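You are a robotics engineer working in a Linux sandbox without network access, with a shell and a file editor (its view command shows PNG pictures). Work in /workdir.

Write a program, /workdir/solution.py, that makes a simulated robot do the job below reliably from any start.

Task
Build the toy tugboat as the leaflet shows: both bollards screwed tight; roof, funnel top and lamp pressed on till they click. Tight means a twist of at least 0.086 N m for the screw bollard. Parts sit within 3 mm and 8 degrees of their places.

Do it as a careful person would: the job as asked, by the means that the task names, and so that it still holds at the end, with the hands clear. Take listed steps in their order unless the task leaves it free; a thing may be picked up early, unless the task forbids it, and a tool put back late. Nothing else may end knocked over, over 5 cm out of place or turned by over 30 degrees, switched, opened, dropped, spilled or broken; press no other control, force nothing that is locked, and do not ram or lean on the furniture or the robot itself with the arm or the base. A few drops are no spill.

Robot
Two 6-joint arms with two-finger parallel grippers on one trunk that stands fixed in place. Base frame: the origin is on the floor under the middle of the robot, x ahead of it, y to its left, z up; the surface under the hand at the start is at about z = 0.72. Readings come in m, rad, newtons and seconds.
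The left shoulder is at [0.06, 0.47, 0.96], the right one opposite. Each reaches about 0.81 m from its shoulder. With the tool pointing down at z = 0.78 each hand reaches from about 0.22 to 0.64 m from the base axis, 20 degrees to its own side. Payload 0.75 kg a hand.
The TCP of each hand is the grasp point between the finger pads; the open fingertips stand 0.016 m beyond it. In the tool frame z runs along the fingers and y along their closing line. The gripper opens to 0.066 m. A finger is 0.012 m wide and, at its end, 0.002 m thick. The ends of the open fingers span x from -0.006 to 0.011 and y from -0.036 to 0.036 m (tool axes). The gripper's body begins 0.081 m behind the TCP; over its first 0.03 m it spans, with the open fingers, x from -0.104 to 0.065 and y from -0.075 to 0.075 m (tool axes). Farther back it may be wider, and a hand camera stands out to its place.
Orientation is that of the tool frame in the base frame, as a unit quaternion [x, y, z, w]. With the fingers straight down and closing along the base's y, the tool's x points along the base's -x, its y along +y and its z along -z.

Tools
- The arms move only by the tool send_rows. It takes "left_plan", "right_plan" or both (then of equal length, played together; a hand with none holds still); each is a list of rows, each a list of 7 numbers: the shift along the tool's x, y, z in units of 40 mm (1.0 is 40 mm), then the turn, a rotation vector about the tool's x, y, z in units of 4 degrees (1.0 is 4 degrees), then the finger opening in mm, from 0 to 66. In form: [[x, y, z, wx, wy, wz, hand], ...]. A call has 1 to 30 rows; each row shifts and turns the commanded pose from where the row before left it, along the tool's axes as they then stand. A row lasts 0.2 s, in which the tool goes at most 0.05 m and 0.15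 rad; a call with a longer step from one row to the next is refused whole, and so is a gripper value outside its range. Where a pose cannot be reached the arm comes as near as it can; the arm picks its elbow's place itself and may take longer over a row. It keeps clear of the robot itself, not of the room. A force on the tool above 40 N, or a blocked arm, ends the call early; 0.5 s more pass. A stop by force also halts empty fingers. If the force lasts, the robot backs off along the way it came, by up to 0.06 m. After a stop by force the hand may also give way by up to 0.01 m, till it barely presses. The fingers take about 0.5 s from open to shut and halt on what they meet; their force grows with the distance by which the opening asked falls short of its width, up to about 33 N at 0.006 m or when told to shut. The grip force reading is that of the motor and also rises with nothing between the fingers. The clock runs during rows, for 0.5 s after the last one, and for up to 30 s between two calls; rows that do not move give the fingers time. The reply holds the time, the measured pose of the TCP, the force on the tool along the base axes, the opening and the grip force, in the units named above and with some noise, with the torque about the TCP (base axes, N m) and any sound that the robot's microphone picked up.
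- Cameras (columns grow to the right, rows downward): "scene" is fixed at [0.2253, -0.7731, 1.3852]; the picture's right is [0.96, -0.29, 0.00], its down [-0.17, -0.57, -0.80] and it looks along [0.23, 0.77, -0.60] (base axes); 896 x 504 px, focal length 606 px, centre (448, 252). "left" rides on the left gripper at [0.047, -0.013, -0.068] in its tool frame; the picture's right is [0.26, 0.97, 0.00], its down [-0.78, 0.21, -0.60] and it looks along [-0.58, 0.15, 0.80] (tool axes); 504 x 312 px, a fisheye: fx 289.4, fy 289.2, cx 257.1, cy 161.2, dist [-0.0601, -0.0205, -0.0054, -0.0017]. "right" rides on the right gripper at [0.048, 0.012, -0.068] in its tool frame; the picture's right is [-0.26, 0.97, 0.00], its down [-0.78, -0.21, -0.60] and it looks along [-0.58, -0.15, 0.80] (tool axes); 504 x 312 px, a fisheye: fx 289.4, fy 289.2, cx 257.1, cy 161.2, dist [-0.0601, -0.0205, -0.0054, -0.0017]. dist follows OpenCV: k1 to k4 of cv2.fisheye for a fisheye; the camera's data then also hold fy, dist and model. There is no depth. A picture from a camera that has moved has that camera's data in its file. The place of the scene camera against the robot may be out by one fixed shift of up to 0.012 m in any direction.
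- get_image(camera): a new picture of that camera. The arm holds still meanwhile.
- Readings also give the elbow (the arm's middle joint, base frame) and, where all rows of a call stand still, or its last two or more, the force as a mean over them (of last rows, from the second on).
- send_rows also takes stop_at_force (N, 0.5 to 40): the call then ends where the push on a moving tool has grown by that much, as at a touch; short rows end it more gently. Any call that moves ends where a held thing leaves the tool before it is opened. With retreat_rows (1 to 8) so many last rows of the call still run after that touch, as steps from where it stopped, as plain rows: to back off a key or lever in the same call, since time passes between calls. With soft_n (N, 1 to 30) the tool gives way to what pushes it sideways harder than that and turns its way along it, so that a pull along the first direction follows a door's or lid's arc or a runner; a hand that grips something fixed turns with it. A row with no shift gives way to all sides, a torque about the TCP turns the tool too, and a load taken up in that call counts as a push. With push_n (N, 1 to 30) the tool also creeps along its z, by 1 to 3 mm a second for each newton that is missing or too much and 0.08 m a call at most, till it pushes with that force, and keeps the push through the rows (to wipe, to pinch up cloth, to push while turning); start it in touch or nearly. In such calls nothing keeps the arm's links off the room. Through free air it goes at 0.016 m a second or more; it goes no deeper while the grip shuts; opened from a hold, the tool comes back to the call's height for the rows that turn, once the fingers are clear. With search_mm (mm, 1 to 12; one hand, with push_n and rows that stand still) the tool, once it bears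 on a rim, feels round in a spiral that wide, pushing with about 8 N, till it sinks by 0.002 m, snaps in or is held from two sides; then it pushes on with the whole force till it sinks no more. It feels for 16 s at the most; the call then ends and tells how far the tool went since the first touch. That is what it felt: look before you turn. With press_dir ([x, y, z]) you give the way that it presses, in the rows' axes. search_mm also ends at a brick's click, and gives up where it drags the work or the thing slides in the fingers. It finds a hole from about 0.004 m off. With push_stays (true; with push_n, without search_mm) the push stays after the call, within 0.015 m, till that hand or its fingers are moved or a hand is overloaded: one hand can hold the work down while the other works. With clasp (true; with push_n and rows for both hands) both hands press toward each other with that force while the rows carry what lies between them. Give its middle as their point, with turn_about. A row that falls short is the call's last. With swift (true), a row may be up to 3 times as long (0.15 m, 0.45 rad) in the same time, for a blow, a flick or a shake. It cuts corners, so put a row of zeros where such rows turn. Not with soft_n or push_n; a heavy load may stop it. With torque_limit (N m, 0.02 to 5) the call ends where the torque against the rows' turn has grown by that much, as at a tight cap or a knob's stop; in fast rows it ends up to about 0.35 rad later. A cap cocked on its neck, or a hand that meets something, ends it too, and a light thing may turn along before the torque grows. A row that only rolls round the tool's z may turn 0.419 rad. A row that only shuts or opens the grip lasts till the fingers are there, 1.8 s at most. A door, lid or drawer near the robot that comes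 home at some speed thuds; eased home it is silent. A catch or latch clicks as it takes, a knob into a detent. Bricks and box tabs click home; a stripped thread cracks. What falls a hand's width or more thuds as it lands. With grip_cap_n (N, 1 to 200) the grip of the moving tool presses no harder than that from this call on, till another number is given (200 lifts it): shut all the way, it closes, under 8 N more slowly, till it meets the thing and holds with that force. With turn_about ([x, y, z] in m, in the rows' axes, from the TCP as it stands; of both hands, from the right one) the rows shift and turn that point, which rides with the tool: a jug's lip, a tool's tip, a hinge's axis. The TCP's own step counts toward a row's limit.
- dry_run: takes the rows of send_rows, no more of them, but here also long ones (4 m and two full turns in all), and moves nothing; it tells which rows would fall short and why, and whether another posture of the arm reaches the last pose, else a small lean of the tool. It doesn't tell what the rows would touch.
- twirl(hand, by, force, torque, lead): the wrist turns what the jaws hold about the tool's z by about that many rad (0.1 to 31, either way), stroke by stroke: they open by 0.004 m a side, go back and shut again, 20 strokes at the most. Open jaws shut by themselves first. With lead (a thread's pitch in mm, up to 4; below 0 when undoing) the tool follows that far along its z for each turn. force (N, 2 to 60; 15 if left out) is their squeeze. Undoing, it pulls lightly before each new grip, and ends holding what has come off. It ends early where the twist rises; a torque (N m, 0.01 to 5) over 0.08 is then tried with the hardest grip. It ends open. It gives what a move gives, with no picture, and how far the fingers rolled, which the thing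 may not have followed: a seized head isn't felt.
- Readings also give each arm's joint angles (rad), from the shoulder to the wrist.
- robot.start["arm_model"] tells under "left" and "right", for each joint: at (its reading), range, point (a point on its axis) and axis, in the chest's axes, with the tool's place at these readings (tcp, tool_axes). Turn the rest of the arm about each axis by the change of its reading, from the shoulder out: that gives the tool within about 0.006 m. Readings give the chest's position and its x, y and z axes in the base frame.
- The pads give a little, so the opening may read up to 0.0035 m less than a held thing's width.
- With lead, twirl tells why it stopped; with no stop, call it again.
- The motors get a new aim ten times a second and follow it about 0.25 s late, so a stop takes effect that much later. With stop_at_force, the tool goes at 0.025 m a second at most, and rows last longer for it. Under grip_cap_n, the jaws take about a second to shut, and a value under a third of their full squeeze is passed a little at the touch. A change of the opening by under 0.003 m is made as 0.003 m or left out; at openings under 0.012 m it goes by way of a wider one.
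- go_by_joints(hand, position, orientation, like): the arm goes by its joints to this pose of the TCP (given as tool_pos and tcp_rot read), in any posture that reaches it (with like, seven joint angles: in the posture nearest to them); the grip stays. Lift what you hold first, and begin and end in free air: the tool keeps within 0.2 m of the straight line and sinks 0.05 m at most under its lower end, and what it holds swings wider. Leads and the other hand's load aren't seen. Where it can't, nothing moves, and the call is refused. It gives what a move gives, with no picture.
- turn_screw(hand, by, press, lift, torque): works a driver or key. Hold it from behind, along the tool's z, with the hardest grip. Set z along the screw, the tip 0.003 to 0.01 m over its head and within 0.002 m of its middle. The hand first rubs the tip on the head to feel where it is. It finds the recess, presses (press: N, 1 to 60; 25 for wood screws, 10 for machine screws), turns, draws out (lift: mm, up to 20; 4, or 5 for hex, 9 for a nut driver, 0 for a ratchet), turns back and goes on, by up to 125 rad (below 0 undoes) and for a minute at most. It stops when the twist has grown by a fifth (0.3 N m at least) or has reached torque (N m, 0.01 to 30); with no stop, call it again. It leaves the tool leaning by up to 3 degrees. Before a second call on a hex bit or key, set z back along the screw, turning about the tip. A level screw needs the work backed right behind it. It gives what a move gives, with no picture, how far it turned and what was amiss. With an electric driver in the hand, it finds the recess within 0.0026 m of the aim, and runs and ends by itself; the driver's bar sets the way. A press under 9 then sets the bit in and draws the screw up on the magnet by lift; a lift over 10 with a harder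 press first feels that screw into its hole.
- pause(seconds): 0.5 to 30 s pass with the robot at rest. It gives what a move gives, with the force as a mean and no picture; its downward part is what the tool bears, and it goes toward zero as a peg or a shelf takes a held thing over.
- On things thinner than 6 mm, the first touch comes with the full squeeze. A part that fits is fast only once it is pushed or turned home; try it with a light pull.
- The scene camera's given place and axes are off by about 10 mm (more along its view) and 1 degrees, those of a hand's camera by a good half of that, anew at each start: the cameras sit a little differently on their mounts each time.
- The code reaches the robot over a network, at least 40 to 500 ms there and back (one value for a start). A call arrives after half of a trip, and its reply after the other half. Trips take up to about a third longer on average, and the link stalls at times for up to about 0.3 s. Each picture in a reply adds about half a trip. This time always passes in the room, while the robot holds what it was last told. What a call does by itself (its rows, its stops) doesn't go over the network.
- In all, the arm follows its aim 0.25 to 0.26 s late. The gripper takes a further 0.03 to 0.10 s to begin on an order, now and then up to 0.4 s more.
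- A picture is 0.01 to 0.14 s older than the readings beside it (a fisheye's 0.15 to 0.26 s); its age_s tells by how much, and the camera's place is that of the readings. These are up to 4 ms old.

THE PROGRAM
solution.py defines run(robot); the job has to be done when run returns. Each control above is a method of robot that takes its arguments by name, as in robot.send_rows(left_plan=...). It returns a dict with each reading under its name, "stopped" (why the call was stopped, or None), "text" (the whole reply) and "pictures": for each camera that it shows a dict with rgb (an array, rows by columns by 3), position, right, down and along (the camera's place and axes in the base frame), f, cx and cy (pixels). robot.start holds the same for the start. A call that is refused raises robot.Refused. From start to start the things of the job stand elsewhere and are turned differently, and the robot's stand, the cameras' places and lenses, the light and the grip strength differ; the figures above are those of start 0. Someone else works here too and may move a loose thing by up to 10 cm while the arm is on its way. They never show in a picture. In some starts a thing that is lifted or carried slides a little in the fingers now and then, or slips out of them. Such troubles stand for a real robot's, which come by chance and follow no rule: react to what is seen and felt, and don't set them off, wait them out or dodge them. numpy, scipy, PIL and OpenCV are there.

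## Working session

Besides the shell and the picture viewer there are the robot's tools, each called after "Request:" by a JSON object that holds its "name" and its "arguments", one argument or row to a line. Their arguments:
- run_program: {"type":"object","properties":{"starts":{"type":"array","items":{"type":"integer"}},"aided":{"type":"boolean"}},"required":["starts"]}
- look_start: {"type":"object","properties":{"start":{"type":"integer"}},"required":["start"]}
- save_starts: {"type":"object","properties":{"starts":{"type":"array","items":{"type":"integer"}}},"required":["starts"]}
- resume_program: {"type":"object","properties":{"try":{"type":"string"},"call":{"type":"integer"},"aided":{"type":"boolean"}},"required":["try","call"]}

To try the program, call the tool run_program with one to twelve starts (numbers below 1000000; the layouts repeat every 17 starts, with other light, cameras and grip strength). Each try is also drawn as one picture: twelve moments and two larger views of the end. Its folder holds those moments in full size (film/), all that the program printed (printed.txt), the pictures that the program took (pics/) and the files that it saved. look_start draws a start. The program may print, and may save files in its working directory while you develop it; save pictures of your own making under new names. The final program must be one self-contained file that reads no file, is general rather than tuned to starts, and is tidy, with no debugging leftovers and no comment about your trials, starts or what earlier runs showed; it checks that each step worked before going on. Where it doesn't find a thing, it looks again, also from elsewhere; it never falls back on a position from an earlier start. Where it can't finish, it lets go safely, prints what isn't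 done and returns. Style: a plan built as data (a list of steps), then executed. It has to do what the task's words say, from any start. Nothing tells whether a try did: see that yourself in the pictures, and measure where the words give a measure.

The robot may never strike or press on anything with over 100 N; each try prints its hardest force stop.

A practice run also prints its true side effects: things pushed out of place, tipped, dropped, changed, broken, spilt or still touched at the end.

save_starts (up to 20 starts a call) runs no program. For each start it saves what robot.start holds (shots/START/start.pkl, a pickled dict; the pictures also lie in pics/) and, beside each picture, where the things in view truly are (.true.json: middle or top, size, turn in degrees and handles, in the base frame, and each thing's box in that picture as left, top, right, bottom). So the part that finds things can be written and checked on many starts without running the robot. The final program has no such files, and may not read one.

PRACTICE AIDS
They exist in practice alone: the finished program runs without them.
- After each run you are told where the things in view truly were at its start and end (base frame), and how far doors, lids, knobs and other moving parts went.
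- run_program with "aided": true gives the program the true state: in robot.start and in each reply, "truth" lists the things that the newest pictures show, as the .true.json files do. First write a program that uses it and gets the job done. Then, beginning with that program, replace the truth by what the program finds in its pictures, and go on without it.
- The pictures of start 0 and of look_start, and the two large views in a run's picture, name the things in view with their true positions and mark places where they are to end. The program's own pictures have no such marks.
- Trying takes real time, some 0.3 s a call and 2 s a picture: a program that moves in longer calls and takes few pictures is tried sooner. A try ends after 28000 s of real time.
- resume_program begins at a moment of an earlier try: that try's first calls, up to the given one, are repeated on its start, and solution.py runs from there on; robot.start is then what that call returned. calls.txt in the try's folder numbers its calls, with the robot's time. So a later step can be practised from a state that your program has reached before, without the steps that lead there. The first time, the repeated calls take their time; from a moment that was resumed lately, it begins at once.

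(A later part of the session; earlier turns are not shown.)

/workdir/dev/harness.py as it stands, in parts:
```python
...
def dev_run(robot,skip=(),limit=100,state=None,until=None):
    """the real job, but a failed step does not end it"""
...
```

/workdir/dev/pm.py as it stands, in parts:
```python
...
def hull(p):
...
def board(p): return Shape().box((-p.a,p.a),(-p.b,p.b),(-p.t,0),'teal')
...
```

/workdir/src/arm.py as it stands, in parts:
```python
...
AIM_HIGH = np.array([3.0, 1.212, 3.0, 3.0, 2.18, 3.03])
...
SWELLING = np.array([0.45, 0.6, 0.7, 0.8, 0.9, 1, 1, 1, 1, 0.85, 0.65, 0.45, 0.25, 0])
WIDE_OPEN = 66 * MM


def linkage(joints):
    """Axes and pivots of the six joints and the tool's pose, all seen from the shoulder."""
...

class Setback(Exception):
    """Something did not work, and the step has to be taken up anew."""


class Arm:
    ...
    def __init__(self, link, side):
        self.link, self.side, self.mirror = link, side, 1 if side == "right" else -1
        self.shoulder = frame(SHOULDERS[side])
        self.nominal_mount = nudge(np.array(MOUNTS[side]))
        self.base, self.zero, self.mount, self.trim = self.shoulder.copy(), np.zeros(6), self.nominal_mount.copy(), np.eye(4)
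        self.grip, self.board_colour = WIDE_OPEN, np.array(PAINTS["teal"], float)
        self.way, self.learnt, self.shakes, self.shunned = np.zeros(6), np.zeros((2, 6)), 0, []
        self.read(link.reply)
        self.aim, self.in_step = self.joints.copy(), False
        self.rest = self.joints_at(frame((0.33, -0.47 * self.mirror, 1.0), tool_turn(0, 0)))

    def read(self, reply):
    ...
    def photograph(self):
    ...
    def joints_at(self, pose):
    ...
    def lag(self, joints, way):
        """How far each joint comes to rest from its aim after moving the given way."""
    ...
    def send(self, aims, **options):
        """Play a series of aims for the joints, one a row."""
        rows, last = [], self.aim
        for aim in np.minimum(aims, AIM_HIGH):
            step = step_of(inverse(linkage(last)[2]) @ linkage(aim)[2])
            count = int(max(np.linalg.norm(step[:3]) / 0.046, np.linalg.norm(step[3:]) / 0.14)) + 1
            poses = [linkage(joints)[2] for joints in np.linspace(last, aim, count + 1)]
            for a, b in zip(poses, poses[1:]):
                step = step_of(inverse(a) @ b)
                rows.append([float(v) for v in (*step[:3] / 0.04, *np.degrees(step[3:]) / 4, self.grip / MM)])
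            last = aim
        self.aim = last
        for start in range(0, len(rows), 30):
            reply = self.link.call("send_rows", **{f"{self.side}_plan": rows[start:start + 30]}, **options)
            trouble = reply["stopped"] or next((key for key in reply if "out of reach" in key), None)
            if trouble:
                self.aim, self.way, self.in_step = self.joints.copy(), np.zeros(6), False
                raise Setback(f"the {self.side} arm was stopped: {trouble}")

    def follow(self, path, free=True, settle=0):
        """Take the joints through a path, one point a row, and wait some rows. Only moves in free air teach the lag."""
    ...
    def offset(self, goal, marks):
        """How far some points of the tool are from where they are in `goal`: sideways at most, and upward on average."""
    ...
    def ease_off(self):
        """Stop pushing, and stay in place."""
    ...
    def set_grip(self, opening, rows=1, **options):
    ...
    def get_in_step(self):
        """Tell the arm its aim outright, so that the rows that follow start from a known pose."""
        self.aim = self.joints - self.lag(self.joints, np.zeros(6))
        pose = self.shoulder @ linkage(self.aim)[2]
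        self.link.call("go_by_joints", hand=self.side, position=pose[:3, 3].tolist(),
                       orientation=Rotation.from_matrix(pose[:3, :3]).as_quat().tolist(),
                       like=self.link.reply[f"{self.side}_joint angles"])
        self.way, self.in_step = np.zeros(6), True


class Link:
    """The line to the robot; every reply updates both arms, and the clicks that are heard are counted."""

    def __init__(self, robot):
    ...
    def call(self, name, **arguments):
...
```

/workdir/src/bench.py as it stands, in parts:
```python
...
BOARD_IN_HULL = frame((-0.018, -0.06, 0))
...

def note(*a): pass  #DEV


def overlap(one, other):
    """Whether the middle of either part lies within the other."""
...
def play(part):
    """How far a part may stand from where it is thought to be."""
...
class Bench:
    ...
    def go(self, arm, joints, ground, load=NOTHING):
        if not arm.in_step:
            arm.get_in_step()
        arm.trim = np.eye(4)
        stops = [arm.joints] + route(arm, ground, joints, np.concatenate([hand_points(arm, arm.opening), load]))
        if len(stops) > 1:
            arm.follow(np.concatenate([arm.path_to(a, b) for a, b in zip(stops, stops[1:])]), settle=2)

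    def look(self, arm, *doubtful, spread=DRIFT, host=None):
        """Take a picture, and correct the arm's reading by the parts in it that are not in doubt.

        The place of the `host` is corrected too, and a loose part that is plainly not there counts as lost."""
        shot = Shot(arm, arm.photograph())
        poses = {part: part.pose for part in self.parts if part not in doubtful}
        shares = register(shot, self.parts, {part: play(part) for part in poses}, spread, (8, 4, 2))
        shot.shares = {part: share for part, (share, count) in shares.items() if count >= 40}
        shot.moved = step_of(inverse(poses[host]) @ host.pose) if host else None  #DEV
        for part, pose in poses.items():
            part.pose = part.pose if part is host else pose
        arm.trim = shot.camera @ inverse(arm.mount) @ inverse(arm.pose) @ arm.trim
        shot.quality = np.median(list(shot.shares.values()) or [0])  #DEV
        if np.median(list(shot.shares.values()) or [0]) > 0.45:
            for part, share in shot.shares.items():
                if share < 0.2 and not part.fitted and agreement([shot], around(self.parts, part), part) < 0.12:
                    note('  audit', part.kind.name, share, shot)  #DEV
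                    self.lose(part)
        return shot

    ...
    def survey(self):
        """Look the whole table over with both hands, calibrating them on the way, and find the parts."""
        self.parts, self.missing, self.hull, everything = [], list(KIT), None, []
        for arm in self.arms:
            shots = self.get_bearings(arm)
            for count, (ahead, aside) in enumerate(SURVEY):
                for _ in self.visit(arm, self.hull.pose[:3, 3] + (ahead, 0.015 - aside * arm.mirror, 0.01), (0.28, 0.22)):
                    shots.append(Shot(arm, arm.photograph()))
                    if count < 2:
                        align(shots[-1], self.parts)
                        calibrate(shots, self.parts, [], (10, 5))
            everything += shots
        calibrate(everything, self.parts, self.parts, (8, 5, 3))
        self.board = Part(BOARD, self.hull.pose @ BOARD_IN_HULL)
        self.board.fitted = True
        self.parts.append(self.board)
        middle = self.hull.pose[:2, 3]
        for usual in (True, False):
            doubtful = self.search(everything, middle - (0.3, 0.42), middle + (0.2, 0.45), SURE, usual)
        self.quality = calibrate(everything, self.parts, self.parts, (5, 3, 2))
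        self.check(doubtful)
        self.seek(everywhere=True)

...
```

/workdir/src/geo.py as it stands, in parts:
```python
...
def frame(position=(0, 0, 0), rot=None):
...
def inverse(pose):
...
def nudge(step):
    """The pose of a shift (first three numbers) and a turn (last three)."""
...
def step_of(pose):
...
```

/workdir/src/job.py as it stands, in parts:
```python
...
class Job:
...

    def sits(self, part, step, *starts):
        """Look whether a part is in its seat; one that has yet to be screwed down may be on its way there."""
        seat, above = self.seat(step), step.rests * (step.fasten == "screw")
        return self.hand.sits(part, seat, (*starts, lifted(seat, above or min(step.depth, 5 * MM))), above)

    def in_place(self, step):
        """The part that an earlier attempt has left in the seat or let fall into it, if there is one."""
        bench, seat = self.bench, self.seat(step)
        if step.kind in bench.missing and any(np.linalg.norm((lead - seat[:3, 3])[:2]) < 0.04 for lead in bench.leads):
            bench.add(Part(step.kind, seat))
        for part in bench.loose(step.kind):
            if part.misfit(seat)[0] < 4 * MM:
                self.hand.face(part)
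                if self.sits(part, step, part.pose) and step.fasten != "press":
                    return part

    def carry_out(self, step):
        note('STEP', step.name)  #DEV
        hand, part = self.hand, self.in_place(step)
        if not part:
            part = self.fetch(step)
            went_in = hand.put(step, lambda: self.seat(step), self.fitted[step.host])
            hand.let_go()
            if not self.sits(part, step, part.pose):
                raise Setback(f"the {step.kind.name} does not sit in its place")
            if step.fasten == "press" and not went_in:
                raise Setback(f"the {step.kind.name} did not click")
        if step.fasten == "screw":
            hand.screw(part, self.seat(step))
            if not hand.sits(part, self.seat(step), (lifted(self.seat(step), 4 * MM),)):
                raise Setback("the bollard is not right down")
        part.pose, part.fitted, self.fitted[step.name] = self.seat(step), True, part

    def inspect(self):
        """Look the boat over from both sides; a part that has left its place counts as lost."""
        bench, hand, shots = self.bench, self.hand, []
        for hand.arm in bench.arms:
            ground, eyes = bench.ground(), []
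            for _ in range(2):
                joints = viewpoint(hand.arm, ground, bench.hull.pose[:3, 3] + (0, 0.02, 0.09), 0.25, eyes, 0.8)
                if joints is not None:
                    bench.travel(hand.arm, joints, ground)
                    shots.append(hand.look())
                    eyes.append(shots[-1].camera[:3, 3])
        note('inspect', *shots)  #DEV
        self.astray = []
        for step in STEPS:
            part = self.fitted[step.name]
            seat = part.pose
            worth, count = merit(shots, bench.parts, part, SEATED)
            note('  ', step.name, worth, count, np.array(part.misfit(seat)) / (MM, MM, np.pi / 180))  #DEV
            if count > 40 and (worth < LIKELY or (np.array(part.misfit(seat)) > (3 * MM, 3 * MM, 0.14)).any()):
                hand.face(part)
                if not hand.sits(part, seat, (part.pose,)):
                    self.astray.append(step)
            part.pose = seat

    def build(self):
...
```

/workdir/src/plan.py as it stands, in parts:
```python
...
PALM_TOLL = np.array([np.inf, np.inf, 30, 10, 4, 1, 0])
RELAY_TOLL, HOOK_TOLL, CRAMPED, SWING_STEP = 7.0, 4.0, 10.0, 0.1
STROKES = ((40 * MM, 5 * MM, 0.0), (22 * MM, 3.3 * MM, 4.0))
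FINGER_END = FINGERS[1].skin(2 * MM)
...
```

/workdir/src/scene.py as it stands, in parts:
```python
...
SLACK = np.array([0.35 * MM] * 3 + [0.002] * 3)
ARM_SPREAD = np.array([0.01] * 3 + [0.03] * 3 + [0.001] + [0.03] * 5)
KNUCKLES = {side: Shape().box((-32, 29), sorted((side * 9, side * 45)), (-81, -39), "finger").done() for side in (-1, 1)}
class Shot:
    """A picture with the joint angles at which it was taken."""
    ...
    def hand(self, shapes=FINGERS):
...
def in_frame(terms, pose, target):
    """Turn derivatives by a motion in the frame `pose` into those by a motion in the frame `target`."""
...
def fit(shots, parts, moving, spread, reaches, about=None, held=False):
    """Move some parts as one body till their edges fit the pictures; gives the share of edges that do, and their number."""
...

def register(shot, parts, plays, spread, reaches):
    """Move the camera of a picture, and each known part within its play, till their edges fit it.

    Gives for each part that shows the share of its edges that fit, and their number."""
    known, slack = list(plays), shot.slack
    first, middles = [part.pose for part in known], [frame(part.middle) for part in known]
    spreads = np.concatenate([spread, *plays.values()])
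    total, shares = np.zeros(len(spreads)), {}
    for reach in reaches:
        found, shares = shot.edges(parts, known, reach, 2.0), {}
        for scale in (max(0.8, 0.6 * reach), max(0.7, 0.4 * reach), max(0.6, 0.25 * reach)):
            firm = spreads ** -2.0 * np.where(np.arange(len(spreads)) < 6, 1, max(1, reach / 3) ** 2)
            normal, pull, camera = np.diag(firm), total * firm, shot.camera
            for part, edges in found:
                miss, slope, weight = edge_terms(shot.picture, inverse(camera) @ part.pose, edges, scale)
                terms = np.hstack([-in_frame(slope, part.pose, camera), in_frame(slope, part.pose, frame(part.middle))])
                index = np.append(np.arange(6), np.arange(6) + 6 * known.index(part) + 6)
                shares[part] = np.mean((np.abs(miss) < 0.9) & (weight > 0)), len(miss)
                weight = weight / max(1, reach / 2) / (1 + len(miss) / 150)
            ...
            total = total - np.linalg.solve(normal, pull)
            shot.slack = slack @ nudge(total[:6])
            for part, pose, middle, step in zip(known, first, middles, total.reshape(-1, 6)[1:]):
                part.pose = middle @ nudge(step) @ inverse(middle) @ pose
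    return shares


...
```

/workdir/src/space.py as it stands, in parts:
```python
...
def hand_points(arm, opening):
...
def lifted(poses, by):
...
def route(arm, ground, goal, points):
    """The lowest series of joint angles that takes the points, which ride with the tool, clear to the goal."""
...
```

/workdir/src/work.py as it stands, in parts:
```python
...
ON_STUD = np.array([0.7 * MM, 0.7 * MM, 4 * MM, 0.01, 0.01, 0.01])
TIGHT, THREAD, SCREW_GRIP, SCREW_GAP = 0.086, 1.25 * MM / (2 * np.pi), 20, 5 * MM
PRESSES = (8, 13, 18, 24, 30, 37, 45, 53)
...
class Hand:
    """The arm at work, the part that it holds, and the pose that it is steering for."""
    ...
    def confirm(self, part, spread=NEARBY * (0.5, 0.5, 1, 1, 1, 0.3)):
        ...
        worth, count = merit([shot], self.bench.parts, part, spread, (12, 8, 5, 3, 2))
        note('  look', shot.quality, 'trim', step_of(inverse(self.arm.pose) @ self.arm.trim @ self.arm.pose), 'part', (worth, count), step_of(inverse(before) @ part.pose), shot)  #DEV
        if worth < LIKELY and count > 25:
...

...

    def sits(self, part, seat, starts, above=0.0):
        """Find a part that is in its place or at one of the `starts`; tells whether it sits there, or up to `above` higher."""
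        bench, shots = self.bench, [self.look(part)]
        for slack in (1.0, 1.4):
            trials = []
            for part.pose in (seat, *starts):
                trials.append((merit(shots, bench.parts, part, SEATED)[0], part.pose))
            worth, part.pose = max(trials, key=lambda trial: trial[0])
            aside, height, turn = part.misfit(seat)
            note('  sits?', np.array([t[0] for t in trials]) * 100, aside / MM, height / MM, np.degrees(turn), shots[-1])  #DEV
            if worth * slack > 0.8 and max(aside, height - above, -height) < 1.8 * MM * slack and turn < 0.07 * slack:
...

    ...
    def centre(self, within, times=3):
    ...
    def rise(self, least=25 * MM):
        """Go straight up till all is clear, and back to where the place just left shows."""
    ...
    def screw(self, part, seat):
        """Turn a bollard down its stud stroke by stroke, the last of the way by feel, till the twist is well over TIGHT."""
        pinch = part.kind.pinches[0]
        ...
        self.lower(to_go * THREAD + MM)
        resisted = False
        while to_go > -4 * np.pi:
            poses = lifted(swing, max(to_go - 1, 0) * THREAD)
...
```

View /workdir/v/a.png

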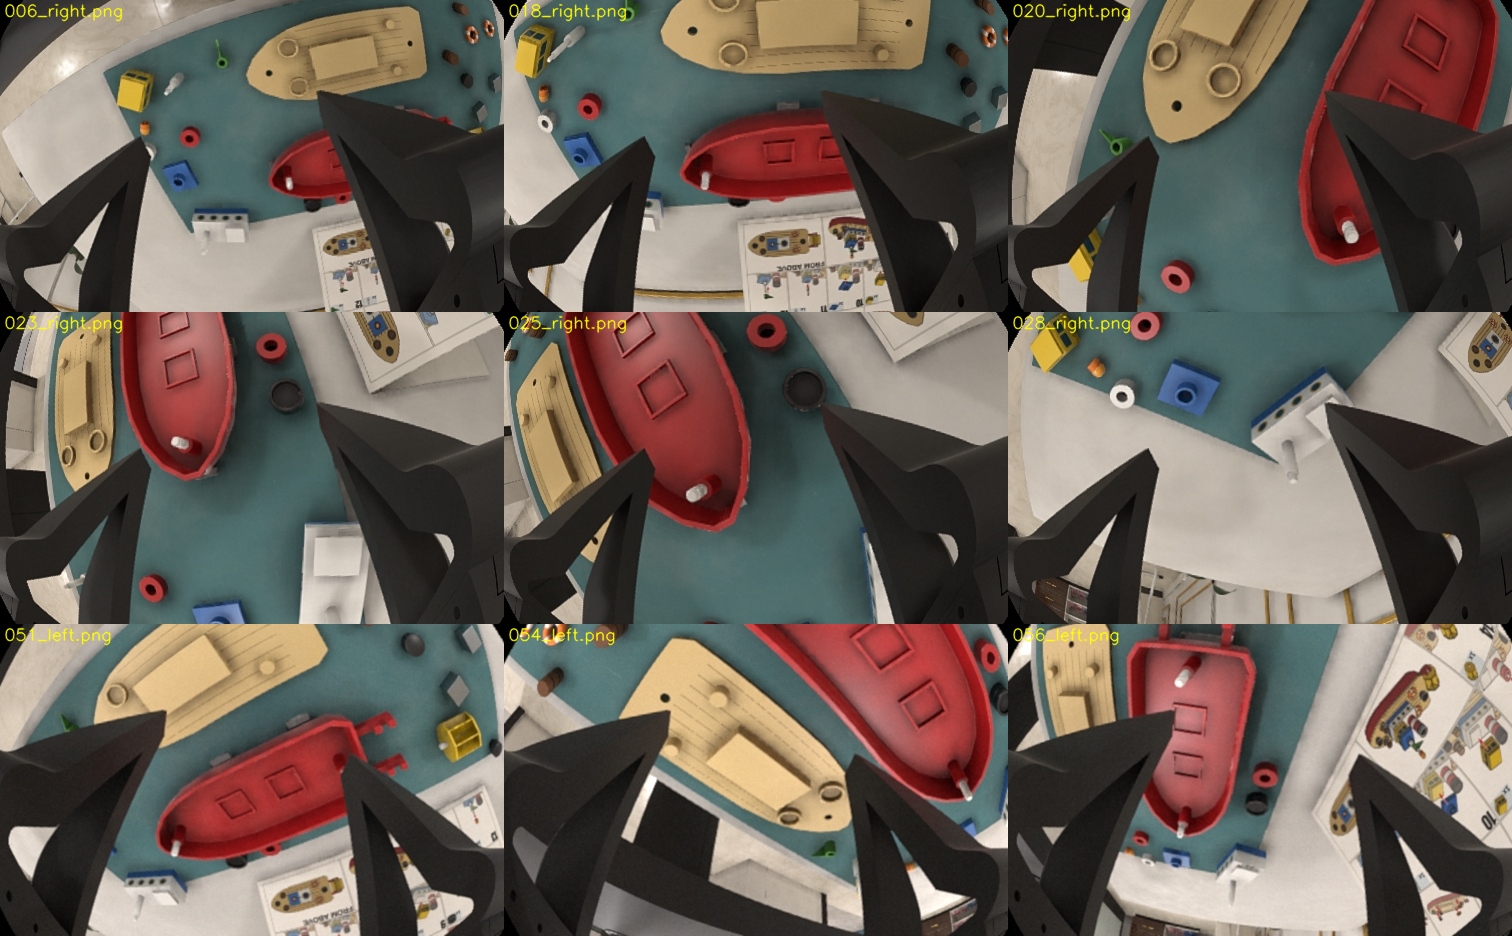

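```bash
cd /workdir/src; cp -r /workdir/src /workdir/src_bak_027; python3 - <<'E'
import re
def sub(f,a,b,c=1):
    s=open(f).read(); assert s.count(a)>=1,(f,a); assert c==0 or s.count(a)==c,(f,a,s.count(a)); open(f,'w').write(s.replace(a,b))
# ---- arm
sub('arm.py',"self.aim, self.in_step = self.joints.copy(), False","self.aim = self.joints.copy()")
sub('arm.py','''        rows, last = [], self.aim
        for aim in np.minimum(aims, AIM_HIGH):
            step = step_of(inverse(linkage(last)[2]) @ linkage(aim)[2])
            count = int(max(np.linalg.norm(step[:3]) / 0.046, np.linalg.norm(step[3:]) / 0.14)) + 1
            poses = [linkage(joints)[2] for joints in np.linspace(last, aim, count + 1)]
            for a, b in zip(poses, poses[1:]):
                step = step_of(inverse(a) @ b)
                rows.append([float(v) for v in (*step[:3] / 0.04, *np.degrees(step[3:]) / 4, self.grip / MM)])
            last = aim
        self.aim = last
        for start in range(0, len(rows), 30):
            reply = self.link.call("send_rows", **{f"{self.side}_plan": rows[start:start + 30]}, **options)
            trouble = reply["stopped"] or next((key for key in reply if "out of reach" in key), None)
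            if trouble:
                self.aim, self.way, self.in_step = self.joints.copy(), np.zeros(6), False
                raise Setback(f"the {self.side} arm was stopped: {trouble}")
''','''        def step_between(first, second):
            return step_of(inverse(linkage(first)[2]) @ linkage(second)[2])

        stops = [self.aim]
        for aim in np.minimum(aims, AIM_HIGH):
            step = step_between(stops[-1], aim)
            count = int(max(np.linalg.norm(step[:3]) / 0.046, np.linalg.norm(step[3:]) / 0.14)) + 1
            stops.extend(np.linspace(stops[-1], aim, count + 1)[1:])
        for start in range(0, len(stops) - 1, 30):
            some = stops[start:start + 31]
            rows = [[*(step_between(a, b) / ROW_UNITS).tolist(), self.grip / MM] for a, b in zip(some, some[1:])]
            reply = self.link.call("send_rows", **{f"{self.side}_plan": rows}, **options)
            self.aim = some[-1]
            trouble = reply["stopped"] or next((key for key in reply if "out of reach" in key), None)
            if trouble:
                self.aim, self.way = self.joints.copy(), np.zeros(6)
                raise Setback(f"the {self.side} arm was stopped: {trouble}")
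''')
sub('arm.py',"WIDE_OPEN = 66 * MM\n","WIDE_OPEN = 66 * MM\nROW_UNITS = np.repeat([40 * MM, np.radians(4)], 3)\n")
sub('arm.py','''        self.aim = self.joints - self.lag(self.joints, np.zeros(6))
        pose = self.shoulder @ linkage(self.aim)[2]
        self.link.call("go_by_joints", hand=self.side, position=pose[:3, 3].tolist(),
                       orientation=Rotation.from_matrix(pose[:3, :3]).as_quat().tolist(),
                       like=self.link.reply[f"{self.side}_joint angles"])
        self.way, self.in_step = np.zeros(6), True
''','''        aim = self.joints - self.lag(self.joints, np.zeros(6))
        pose = self.shoulder @ linkage(aim)[2]
        try:
            reply = self.link.call("go_by_joints", hand=self.side, position=pose[:3, 3].tolist(),
                                   orientation=Rotation.from_matrix(pose[:3, :3]).as_quat().tolist(),
                                   like=self.link.reply[f"{self.side}_joint angles"])
        except Setback as trouble:
            note('!! sync refused', str(trouble))  #DEV
            return
        self.aim, self.way = self.joints.copy() if reply["stopped"] else aim, np.zeros(6)
''')
sub('arm.py','''            for arm in self.arms:
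                arm.aim, arm.way, arm.in_step = arm.joints.copy(), np.zeros(6), False
            raise''','''            raise''')
sub('arm.py','''class Setback(Exception):''','''def note(*a): pass  #DEV


class Setback(Exception):''')
sub('bench.py','''def note(*a): pass  #DEV


''','')
sub('bench.py','''        if not arm.in_step:
            arm.get_in_step()
        arm.trim = np.eye(4)
        stops = [arm.joints] + route(arm, ground, joints, np.concatenate([hand_points(arm, arm.opening), load]))
        if len(stops) > 1:
''','''        arm.trim = np.eye(4)
        stops = [arm.joints] + route(arm, ground, joints, np.concatenate([hand_points(arm, arm.opening), load]))
        if len(stops) > 1:
            arm.get_in_step()
''')
# ---- boat as a group
sub('scene.py','''def register(shot, parts, plays, spread, reaches):
    """Move the camera of a picture, and each known part within its play, till their edges fit it.

    Gives for each part that shows the share of its edges that fit, and their number."""
    known, slack = list(plays), shot.slack
    first, middles = [part.pose for part in known], [frame(part.middle) for part in known]
    spreads = np.concatenate([spread, *plays.values()])
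''','''def register(shot, parts, plays, boat, spread, reaches):
    """Move the camera of a picture, the parts of the boat as one, and each known part within its play, till their edges fit.

    Gives for each part that shows the share of its edges that fit and their number, and the motion of the boat."""
    known, slack, keel = list(plays), shot.slack, frame(boat[0].middle)
    first, middles = [part.pose for part in known], [frame(part.middle) for part in known]
    spreads = np.concatenate([spread, IN_CRADLE, *plays.values()])
''')
sub('scene.py',"np.arange(len(spreads)) < 6, 1,","np.arange(len(spreads)) < 12, 1,")
sub('scene.py','''                terms = np.hstack([-in_frame(slope, part.pose, camera), in_frame(slope, part.pose, frame(part.middle))])
                index = np.append(np.arange(6), np.arange(6) + 6 * known.index(part) + 6)
''','''                terms = np.hstack([-in_frame(slope, part.pose, camera), in_frame(slope, part.pose, keel) * (part in boat),
                                   in_frame(slope, part.pose, frame(part.middle))])
                index = np.append(np.arange(12), np.arange(12, 18) + 6 * known.index(part))
''')
sub('scene.py','''            shot.slack = slack @ nudge(total[:6])
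            for part, pose, middle, step in zip(known, first, middles, total.reshape(-1, 6)[1:]):
                part.pose = middle @ nudge(step) @ inverse(middle) @ pose
    return shares
''','''            shot.slack, motion = slack @ nudge(total[:6]), keel @ nudge(total[6:12]) @ inverse(keel)
            for part, pose, middle, step in zip(known, first, middles, total.reshape(-1, 6)[2:]):
                part.pose = (motion if part in boat else np.eye(4)) @ middle @ nudge(step) @ inverse(middle) @ pose
    return shares, motion
''')
sub('scene.py',"ARM_SPREAD =","IN_CRADLE = np.array([1 * MM, 1 * MM, 1e-6, 1e-6, 1e-6, 0.008])\nARM_SPREAD =")
sub('bench.py','''        The place of the `host` is corrected too, and a loose part that is plainly not there counts as lost."""
        shot = Shot(arm, arm.photograph())
        poses = {part: part.pose for part in self.parts if part not in doubtful}
        shares = register(shot, self.parts, {part: play(part) for part in poses}, spread, (8, 4, 2))
        shot.shares = {part: share for part, (share, count) in shares.items() if count >= 40}
        shot.moved = step_of(inverse(poses[host]) @ host.pose) if host else None  #DEV
        for part, pose in poses.items():
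            part.pose = part.pose if part is host else pose
''','''        The places of the boat and of the `host` are corrected too, and a loose part that is plainly not there counts as lost."""
        shot, poses = Shot(arm, arm.photograph()), {part: part.pose for part in self.parts}
        boat = [part for part in self.parts if part.fitted and part is not self.board]
        plays = {part: play(part) for part in self.parts if part not in doubtful}
        shares, motion = register(shot, self.parts, plays, boat, spread, (8, 4, 2))
        shot.shares = {part: share for part, (share, count) in shares.items() if count >= 40}
        shot.moved = step_of(inverse(motion @ poses[host]) @ host.pose) if host else None  #DEV
        for part, pose in poses.items():
            part.pose = part.pose if part is host else motion @ pose if part in boat else pose
        shot.moved = shot.moved, 'boat', step_of(inverse(self.board.pose @ inverse(BOARD_IN_HULL)) @ self.hull.pose)[[0, 1, 5]] / (MM, MM, np.pi / 180)  #DEV
''')
# ---- seats are asked for after the look
sub('work.py','''    def sits(self, part, seat, starts, above=0.0):
        """Find a part that is in its place or at one of the `starts`; tells whether it sits there, or up to `above` higher."""
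        bench, shots = self.bench, [self.look(part)]
        for slack in (1.0, 1.4):
            trials = []
            for part.pose in (seat, *starts):
''','''    def sits(self, part, place, short, above=0.0):
        """Find a part that is in its place, `short` of it or where it was left; tells whether it sits, or is up to `above` higher."""
        bench, left, shots = self.bench, part.pose, [self.look(part)]
        for slack in (1.0, 1.4):
            seat, trials = place(), []
            for part.pose in (seat, lifted(seat, short), left):
''')
sub('work.py',"np.degrees(turn), shots[-1])  #DEV","np.degrees(turn), shots[-1].moved, shots[-1])  #DEV")
sub('work.py',"step_of(inverse(before) @ part.pose), shot)  #DEV","step_of(inverse(before) @ part.pose), shot.moved, shot)  #DEV")
sub('job.py','''    def sits(self, part, step, *starts):
        """Look whether a part is in its seat; one that has yet to be screwed down may be on its way there."""
        seat, above = self.seat(step), step.rests * (step.fasten == "screw")
        return self.hand.sits(part, seat, (*starts, lifted(seat, above or min(step.depth, 5 * MM))), above)
''','''    def sits(self, part, step, fastened=False):
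        """Look whether a part is in its seat; one that has yet to be screwed down may be on its way there."""
        above = step.rests * (step.fasten == "screw" and not fastened)
        return self.hand.sits(part, lambda: self.seat(step), above or min(step.depth, 5 * MM), above)
''')
sub('job.py',"self.sits(part, step, part.pose)","self.sits(part, step)",2)
sub('job.py',"if not hand.sits(part, self.seat(step), (lifted(self.seat(step), 4 * MM),)):","if not self.sits(part, step, True):")
sub('job.py','''                if not hand.sits(part, seat, (part.pose,)):
                    self.astray.append(step)
            part.pose = seat
''','''                if not self.sits(part, step, True):
                    self.astray.append(step)
                shots = [shot for shot in shots]  #DEV
            part.pose = self.seat(step)
''')
sub('job.py',"                shots = [shot for shot in shots]  #DEV\n","")
# ---- screw
s=open('work.py').read(); i=s.index("        resisted = False\n")
s=s[:i]+'''        twists = [0.0] * 3
        while to_go > -5 * np.pi:
            poses, at = lifted(swing, max(to_go - 1, 0) * THREAD), 0
            self.centre(2 * MM, 1)
            arm.set_grip(0, grip_cap_n=SCREW_GRIP)
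            if abs(arm.opening - pinch.width) > 2.5 * MM:
                break
            first = len(twists)  #DEV
            while at < len(poses) - 1 and min(twists[-3:]) < FIRM:
                count = 1 if twists[-1] > FIRM else max(int(to_go / SWING_STEP), 6)
                path = arm.joints_at(poses[at + 1:at + 1 + count])
                arm.follow(path, free=False)
                at, to_go = at + len(path), to_go - len(path) * SWING_STEP
                twists.append(arm.twist)
            note('    stroke', at, 'to go', to_go, twists[first:], np.array(arm.offset(poses[at], self.marks)) / MM, arm.opening / MM, arm.force)  #DEV
            arm.ease_off()
            arm.set_grip(opening)
            arm.get_in_step()
            part.pose = lifted(seat, max(to_go, 0) * THREAD)
            if min(twists[-3:]) >= FIRM:
                if getattr(self, 'experiment', None): self.experiment(poses, at, opening)  #DEV
                return self.rise()
            arm.follow(arm.joints_at(poses[list(range(at, -1, -1)) + [0]]), free=False)
        raise Setback("the bollard did not come tight")
'''
open('work.py','w').write(s)
sub('work.py',"TIGHT, THREAD, SCREW_GRIP, SCREW_GAP = 0.086,","FIRM, THREAD, SCREW_GRIP, SCREW_GAP = 0.15,")
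sub('work.py',"till the twist is well over TIGHT.","till the twist stays over FIRM.")
sub('plan.py',"7.0, 4.0, 10.0, 0.1\n","7.0, 4.0, 10.0, 0.13\n")
E
grep -n "in_step" *.py
cat > /workdir/solution.py <<'E'
import sys; sys.path[:0]=['/workdir/dev']
from harness import *
import harness
def experiment(self,poses,at,opening):
    arm=self.arm; self.nth=getattr(self,'nth',0)+1
    for cap in ((20,) if self.nth==1 else (20,200)):
        arm.follow(arm.joints_at(poses[list(range(at,-1,-1))+[0]]),free=False)
        arm.set_grip(0,grip_cap_n=cap); out=[]
        for at in range(3,len(poses),3):
            arm.follow(arm.joints_at(poses[at-2:at+1]),free=False)
            out.append((arm.twist,str(arm.link.reply.get('heard'))[:12]))
        note('  EXP',cap,arm.link.reply[arm.side+'_grip_force'],out)
        arm.ease_off(); arm.set_grip(opening); arm.get_in_step()
Hand.experiment=experiment
def run(robot):
    jobmod.TRIES=3
    dev_run(robot,skip=('weight',),until='fore bollard',limit=35)
E
```

```text
arm.py:249:    def get_in_step(self):
bench.py:80:            arm.get_in_step()
work.py:376:            arm.get_in_step()
```

Request:
{"name": "run_program", "arguments": {
  "starts": [6,7,12,13,15,16],
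  "aided": true
}}

```text
start 6: the program ran to its end; ended at 1296 s after 711 calls; force stops 0; side effects: none; picture: runs/028_start6/film.png
truly, at the start (base frame, m): ballast weight middle [0.439, 0.4, 0.738], turned -72.0 degrees; ballast weight middle [0.494, 0.351, 0.738], turned 28.0 degrees; toy tug deck middle [0.355, 0.085, 0.737], turned -89.0 degrees; toy tug cabin middle [0.604, -0.178, 0.771], turned 75.0 degrees; wheelhouse middle [0.316, -0.208, 0.746], turned 53.0 degrees; red funnel ring middle [0.603, 0.049, 0.735], turned 18.0 degrees; white funnel ring middle [0.422, -0.245, 0.735], turned 5.0 degrees; red funnel ring middle [0.418, -0.161, 0.735], turned -124.0 degrees; toy mast middle [0.325, -0.142, 0.761], turned -83.0 degrees; pennant middle [0.31, -0.073, 0.737], turned -3.0 degrees; life ring middle [0.33, 0.395, 0.733], turned -91.0 degrees; toy barrel middle [0.38, 0.268, 0.742], turned -95.0 degrees; life ring middle [0.344, 0.335, 0.733], turned 62.0 degrees; toy barrel middle [0.297, 0.308, 0.742], turned -17.0 degrees; paddle wheel middle [0.55, 0.337, 0.751], turned 1.0 degrees; screw bollard middle [0.611, 0.42, 0.738], turned 32.0 degrees
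truly, at the end (base frame, m): ballast weight middle [0.494, 0.351, 0.738], turned 28.0 degrees; toy tug deck middle [0.519, 0.077, 0.786], turned -99.0 degrees; toy tug cabin middle [0.604, -0.178, 0.771], turned 75.0 degrees; wheelhouse middle [0.316, -0.208, 0.746], turned 53.0 degrees; red funnel ring middle [0.603, 0.049, 0.735], turned 18.0 degrees; white funnel ring middle [0.422, -0.245, 0.735], turned 5.0 degrees; red funnel ring middle [0.418, -0.161, 0.735], turned -124.0 degrees; toy mast middle [0.325, -0.142, 0.761], turned -83.0 degrees; pennant middle [0.31, -0.074, 0.737], turned -3.0 degrees; paddle wheel middle [0.55, 0.337, 0.751], turned 1.0 degrees; screw bollard middle [0.503, -0.026, 0.789], turned -1.0 degrees; screw bollard middle [0.535, 0.186, 0.796], turned -161.0 degrees; wheelhouse roof middle [0.485, -0.21, 0.739], turned -89.0 degrees; funnel top middle [0.603, -0.006, 0.736], turned 58.0 degrees; masthead lamp middle [0.383, -0.224, 0.735], turned 76.0 degrees; purple towel middle [0.609, 0.64, 0.733], its own corners [[0.676, 0.469, 0.727], [0.742, 0.732, 0.723], [0.511, 0.808, 0.725], [0.475, 0.552, 0.723]], 53% lying open
aft bollard: the left arm was stopped: stopped in row 2 (left hand): the held thing left the tool; the commanded pose is now the measured one
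aft bollard: the left arm was stopped: stopped in row 3 (left hand): the held thing left the tool; the commanded pose is now the measured one
aft bollard: the left arm was stopped: stopped in row 3 (left hand): the held thing left the tool; the commanded pose is now the measured one
FAILED aft bollard Setback('aft bollard keeps going wrong')
fore bollard: the left arm was stopped: stopped in row 6 (left hand): the held thing left the tool; the commanded pose is now the measured one
fore bollard: the bollard did not come tight
fore bollard: the bollard does not sit in its place
FAILED fore bollard Setback('fore bollard keeps going wrong')
undone [] astray []

start 7: the program ran to its end; ended at 949 s after 445 calls; force stops 0; side effects: none; picture: runs/028_start7/film.png
truly, at the start (base frame, m): ballast weight middle [0.466, 0.221, 0.738], turned 65.0 degrees; ballast weight middle [0.435, 0.125, 0.738], turned -84.0 degrees; toy tug deck middle [0.275, -0.079, 0.737], turned 101.0 degrees; toy tug cabin middle [0.525, -0.38, 0.771], turned -88.0 degrees; wheelhouse middle [0.457, -0.326, 0.746], turned -90.0 degrees; red funnel ring middle [0.352, -0.284, 0.735], turned -163.0 degrees; white funnel ring middle [0.373, -0.446, 0.735], turned -74.0 degrees; red funnel ring middle [0.322, -0.347, 0.735], turned -39.0 degrees; toy mast middle [0.275, -0.342, 0.761], turned -83.0 degrees; pennant middle [0.239, -0.386, 0.737], turned 65.0 degrees; life ring middle [0.28, 0.195, 0.733], turned -91.0 degrees; toy barrel middle [0.517, 0.078, 0.742], turned -145.0 degrees; life ring middle [0.401, 0.189, 0.733], turned -163.0 degrees; toy barrel middle [0.334, 0.096, 0.742], turned 125.0 degrees; paddle wheel middle [0.54, 0.158, 0.751], turned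 172.0 degrees; screw bollard middle [0.341, 0.21, 0.738], turned -74.0 degrees
truly, at the end (base frame, m): ballast weight middle [0.466, 0.221, 0.738], turned 65.0 degrees; ballast weight middle [0.435, 0.125, 0.738], turned -84.0 degrees; toy tug deck middle [0.461, -0.126, 0.781], turned -92.0 degrees; toy tug cabin middle [0.525, -0.38, 0.771], turned -88.0 degrees; wheelhouse middle [0.457, -0.326, 0.746], turned -90.0 degrees; red funnel ring middle [0.352, -0.284, 0.735], turned -163.0 degrees; white funnel ring middle [0.373, -0.446, 0.735], turned -74.0 degrees; red funnel ring middle [0.322, -0.347, 0.735], turned -39.0 degrees; toy mast middle [0.275, -0.342, 0.761], turned -83.0 degrees; pennant middle [0.239, -0.386, 0.737], turned 65.0 degrees; life ring middle [0.28, 0.195, 0.733], turned -91.0 degrees; toy barrel middle [0.517, 0.078, 0.742], turned -145.0 degrees; life ring middle [0.401, 0.189, 0.733], turned -163.0 degrees; toy barrel middle [0.334, 0.096, 0.742], turned 125.0 degrees; paddle wheel middle [0.54, 0.158, 0.751], turned 172.0 degrees; screw bollard middle [0.457, -0.232, 0.788], turned -139.0 degrees
undone [] astray []

start 12: the program ran to its end; ended at 668 s after 405 calls; force stops 0; side effects: none; picture: runs/028_start12/film.png
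truly, at the start (base frame, m): ballast weight middle [0.583, 0.328, 0.738], turned 35.0 degrees; ballast weight middle [0.597, 0.194, 0.738], turned 165.0 degrees; toy tug deck middle [0.405, -0.015, 0.737], turned -89.0 degrees; toy tug cabin middle [0.66, -0.298, 0.771], turned 9.0 degrees; wheelhouse middle [0.377, -0.192, 0.746], turned 6.0 degrees; red funnel ring middle [0.437, -0.22, 0.735], turned -82.0 degrees; white funnel ring middle [0.455, -0.329, 0.735], turned -89.0 degrees; red funnel ring middle [0.455, -0.267, 0.735], turned -95.0 degrees; toy mast middle [0.375, -0.242, 0.761], turned -83.0 degrees; pennant middle [0.378, -0.288, 0.737], turned 0.0 degrees; life ring middle [0.393, 0.318, 0.733], turned -174.0 degrees; toy barrel middle [0.55, 0.18, 0.742], turned 100.0 degrees; life ring middle [0.35, 0.262, 0.733], turned -70.0 degrees; toy barrel middle [0.474, 0.167, 0.742], turned 50.0 degrees; paddle wheel middle [0.41, 0.174, 0.751], turned -176.0 degrees; screw bollard middle [0.512, 0.3, 0.738], turned -44.0 degrees
truly, at the end (base frame, m): ballast weight middle [0.583, 0.328, 0.738], turned 35.0 degrees; ballast weight middle [0.597, 0.194, 0.738], turned 165.0 degrees; toy tug deck middle [0.56, -0.027, 0.781], turned -92.0 degrees; toy tug cabin middle [0.66, -0.298, 0.771], turned 9.0 degrees; wheelhouse middle [0.377, -0.192, 0.746], turned 6.0 degrees; red funnel ring middle [0.437, -0.22, 0.735], turned -82.0 degrees; white funnel ring middle [0.455, -0.329, 0.735], turned -89.0 degrees; red funnel ring middle [0.455, -0.267, 0.735], turned -95.0 degrees; toy mast middle [0.375, -0.242, 0.761], turned -83.0 degrees; pennant middle [0.378, -0.288, 0.737], turned 0.0 degrees; life ring middle [0.393, 0.318, 0.733], turned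 -174.0 degrees; toy barrel middle [0.55, 0.18, 0.742], turned 100.0 degrees; life ring middle [0.35, 0.262, 0.733], turned -70.0 degrees; toy barrel middle [0.474, 0.167, 0.742], turned 50.0 degrees; paddle wheel middle [0.41, 0.174, 0.751], turned -176.0 degrees; screw bollard middle [0.557, -0.133, 0.795], turned -131.0 degrees
fore bollard: the bollard did not come tight
fore bollard: the bollard is not where it was
fore bollard: the right arm cannot follow its line
FAILED fore bollard Setback('fore bollard keeps going wrong')
undone [] astray []

start 13: the program ran to its end; ended at 1557 s after 805 calls; force stops 0; side effects: none; picture: runs/028_start13/film.png
truly, at the start (base frame, m): ballast weight middle [0.489, 0.375, 0.738], turned -11.0 degrees; ballast weight middle [0.472, 0.231, 0.738], turned 66.0 degrees; toy tug deck middle [0.305, 0.035, 0.737], turned -89.0 degrees; toy tug cabin middle [0.552, -0.291, 0.771], turned 138.0 degrees; wheelhouse middle [0.418, -0.18, 0.746], turned -27.0 degrees; red funnel ring middle [0.233, -0.224, 0.735], turned 18.0 degrees; white funnel ring middle [0.313, -0.298, 0.735], turned 10.0 degrees; red funnel ring middle [0.565, 0.004, 0.735], turned 50.0 degrees; toy mast middle [0.275, -0.192, 0.761], turned -83.0 degrees; pennant middle [0.262, -0.288, 0.737], turned -119.0 degrees; life ring middle [0.369, 0.355, 0.733], turned -171.0 degrees; toy barrel middle [0.316, 0.22, 0.742], turned -58.0 degrees; life ring middle [0.261, 0.293, 0.733], turned 92.0 degrees; toy barrel middle [0.365, 0.231, 0.742], turned -18.0 degrees; paddle wheel middle [0.525, 0.315, 0.751], turned -89.0 degrees; screw bollard middle [0.421, 0.37, 0.738], turned 111.0 degrees
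truly, at the end (base frame, m): ballast weight middle [0.472, 0.231, 0.738], turned 66.0 degrees; toy tug deck middle [0.459, 0.019, 0.785], turned -97.0 degrees; toy tug cabin middle [0.552, -0.291, 0.771], turned 138.0 degrees; wheelhouse middle [0.418, -0.18, 0.746], turned -27.0 degrees; red funnel ring middle [0.233, -0.224, 0.735], turned 18.0 degrees; white funnel ring middle [0.313, -0.298, 0.735], turned 10.0 degrees; red funnel ring middle [0.565, 0.004, 0.735], turned 50.0 degrees; toy mast middle [0.275, -0.192, 0.761], turned -83.0 degrees; pennant middle [0.262, -0.288, 0.737], turned -119.0 degrees; life ring middle [0.369, 0.355, 0.733], turned -171.0 degrees; toy barrel middle [0.316, 0.22, 0.742], turned -58.0 degrees; life ring middle [0.261, 0.293, 0.733], turned 92.0 degrees; toy barrel middle [0.365, 0.231, 0.742], turned -18.0 degrees; screw bollard middle [0.446, -0.084, 0.792], turned -26.0 degrees; screw bollard middle [0.47, 0.128, 0.791], turned -120.0 degrees; wheelhouse roof middle [0.435, -0.26, 0.739], turned -89.0 degrees
fore bollard: the right arm was stopped: stopped in row 2 (right hand): the held thing left the tool; the commanded pose is now the measured one
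fore bollard: no bollard is to be seen
fore bollard: no bollard is to be seen
FAILED fore bollard Setback('fore bollard keeps going wrong')
undone [] astray ['deck', 'aft bollard']

start 15: the program ran to its end; ended at 1261 s after 599 calls; force stops 0; side effects: none; picture: runs/028_start15/film.png
truly, at the start (base frame, m): ballast weight middle [0.55, 0.322, 0.738], turned -166.0 degrees; ballast weight middle [0.407, 0.245, 0.738], turned 120.0 degrees; toy tug deck middle [0.305, -0.015, 0.737], turned -89.0 degrees; toy tug cabin middle [0.494, -0.349, 0.771], turned -120.0 degrees; wheelhouse middle [0.447, -0.205, 0.746], turned 61.0 degrees; red funnel ring middle [0.256, -0.322, 0.735], turned -162.0 degrees; white funnel ring middle [0.367, -0.347, 0.735], turned -133.0 degrees; red funnel ring middle [0.549, 0.001, 0.735], turned 110.0 degrees; toy mast middle [0.275, -0.242, 0.761], turned -83.0 degrees; pennant middle [0.361, -0.279, 0.737], turned -66.0 degrees; life ring middle [0.319, 0.316, 0.733], turned 165.0 degrees; toy barrel middle [0.427, 0.197, 0.742], turned 118.0 degrees; life ring middle [0.262, 0.216, 0.733], turned 175.0 degrees; toy barrel middle [0.378, 0.196, 0.742], turned 76.0 degrees; paddle wheel middle [0.525, 0.265, 0.751], turned -89.0 degrees; screw bollard middle [0.385, 0.313, 0.738], turned -92.0 degrees
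truly, at the end (base frame, m): ballast weight middle [0.55, 0.322, 0.738], turned -166.0 degrees; ballast weight middle [0.407, 0.245, 0.738], turned 120.0 degrees; toy tug deck middle [0.443, -0.029, 0.786], turned -79.0 degrees; toy tug cabin middle [0.494, -0.349, 0.771], turned -120.0 degrees; wheelhouse middle [0.447, -0.205, 0.746], turned 61.0 degrees; red funnel ring middle [0.256, -0.322, 0.735], turned -162.0 degrees; white funnel ring middle [0.367, -0.347, 0.735], turned -133.0 degrees; red funnel ring middle [0.556, 0.003, 0.735], turned 113.0 degrees; toy mast middle [0.275, -0.242, 0.761], turned -83.0 degrees; pennant middle [0.361, -0.279, 0.737], turned -66.0 degrees; toy barrel middle [0.427, 0.197, 0.742], turned 118.0 degrees; life ring middle [0.262, 0.216, 0.733], turned 175.0 degrees; toy barrel middle [0.378, 0.196, 0.742], turned 76.0 degrees; paddle wheel middle [0.525, 0.265, 0.751], turned -89.0 degrees; screw bollard middle [0.422, 0.078, 0.795], turned -128.0 degrees; screw bollard middle [0.463, -0.132, 0.789], turned 148.0 degrees
aft bollard: the left arm was stopped: stopped in row 1 (left hand): the held thing left the tool; the commanded pose is now the measured one
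aft bollard: the bollard does not sit in its place
aft bollard: the left arm was stopped: stopped in row 11 (left hand): the held thing left the tool; the commanded pose is now the measured one
FAILED aft bollard Setback('aft bollard keeps going wrong')
fore bollard: the bollard is not where it was
fore bollard: the right arm was stopped: stopped in row 4 (right hand): the held thing left the tool; the commanded pose is now the measured one
fore bollard: the right arm was stopped: stopped in row 16 (right hand): the held thing left the tool; the commanded pose is now the measured one
FAILED fore bollard Setback('fore bollard keeps going wrong')
undone [] astray []

start 16: the program ran to its end; ended at 992 s after 449 calls; force stops 0; side effects: none; picture: runs/028_start16/film.png
truly, at the start (base frame, m): ballast weight middle [0.61, 0.374, 0.738], turned -38.0 degrees; ballast weight middle [0.455, 0.238, 0.738], turned -154.0 degrees; toy tug deck middle [0.355, 0.035, 0.737], turned -89.0 degrees; toy tug cabin middle [0.575, -0.23, 0.771], turned -88.0 degrees; wheelhouse middle [0.485, -0.17, 0.746], turned -88.0 degrees; red funnel ring middle [0.609, -0.025, 0.735], turned 11.0 degrees; white funnel ring middle [0.394, -0.168, 0.735], turned 168.0 degrees; red funnel ring middle [0.405, -0.217, 0.735], turned -95.0 degrees; toy mast middle [0.325, -0.192, 0.761], turned -83.0 degrees; pennant middle [0.328, -0.238, 0.737], turned 0.0 degrees; life ring middle [0.33, 0.345, 0.733], turned -91.0 degrees; toy barrel middle [0.449, 0.319, 0.742], turned -101.0 degrees; life ring middle [0.33, 0.277, 0.733], turned -83.0 degrees; toy barrel middle [0.408, 0.306, 0.742], turned -166.0 degrees; paddle wheel middle [0.582, 0.265, 0.751],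 turned 27.0 degrees; screw bollard middle [0.52, 0.378, 0.738], turned -60.0 degrees
truly, at the end (base frame, m): ballast weight middle [0.61, 0.374, 0.738], turned -38.0 degrees; ballast weight middle [0.455, 0.238, 0.738], turned -154.0 degrees; toy tug deck middle [0.51, 0.023, 0.781], turned -91.0 degrees; toy tug cabin middle [0.575, -0.23, 0.771], turned -88.0 degrees; wheelhouse middle [0.485, -0.17, 0.746], turned -88.0 degrees; red funnel ring middle [0.609, -0.025, 0.735], turned 11.0 degrees; white funnel ring middle [0.394, -0.168, 0.735], turned 167.0 degrees; red funnel ring middle [0.405, -0.217, 0.735], turned -95.0 degrees; toy mast middle [0.325, -0.192, 0.761], turned -83.0 degrees; pennant middle [0.328, -0.238, 0.737], turned 0.0 degrees; life ring middle [0.33, 0.345, 0.733], turned -91.0 degrees; toy barrel middle [0.449, 0.319, 0.742], turned -101.0 degrees; life ring middle [0.33, 0.277, 0.733], turned -83.0 degrees; toy barrel middle [0.408, 0.306, 0.742], turned -166.0 degrees; paddle wheel middle [0.582, 0.265, 0.751], turned 27.0 degrees; screw bollard middle [0.513, 0.132, 0.788], turned -112.0 degrees
aft bollard: the left arm was stopped: stopped in row 3 (left hand): the held thing left the tool; the commanded pose is now the measured one
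aft bollard: the left arm was stopped: stopped in row 1 (left hand): the held thing left the tool; the commanded pose is now the measured one
undone [] astray []
```

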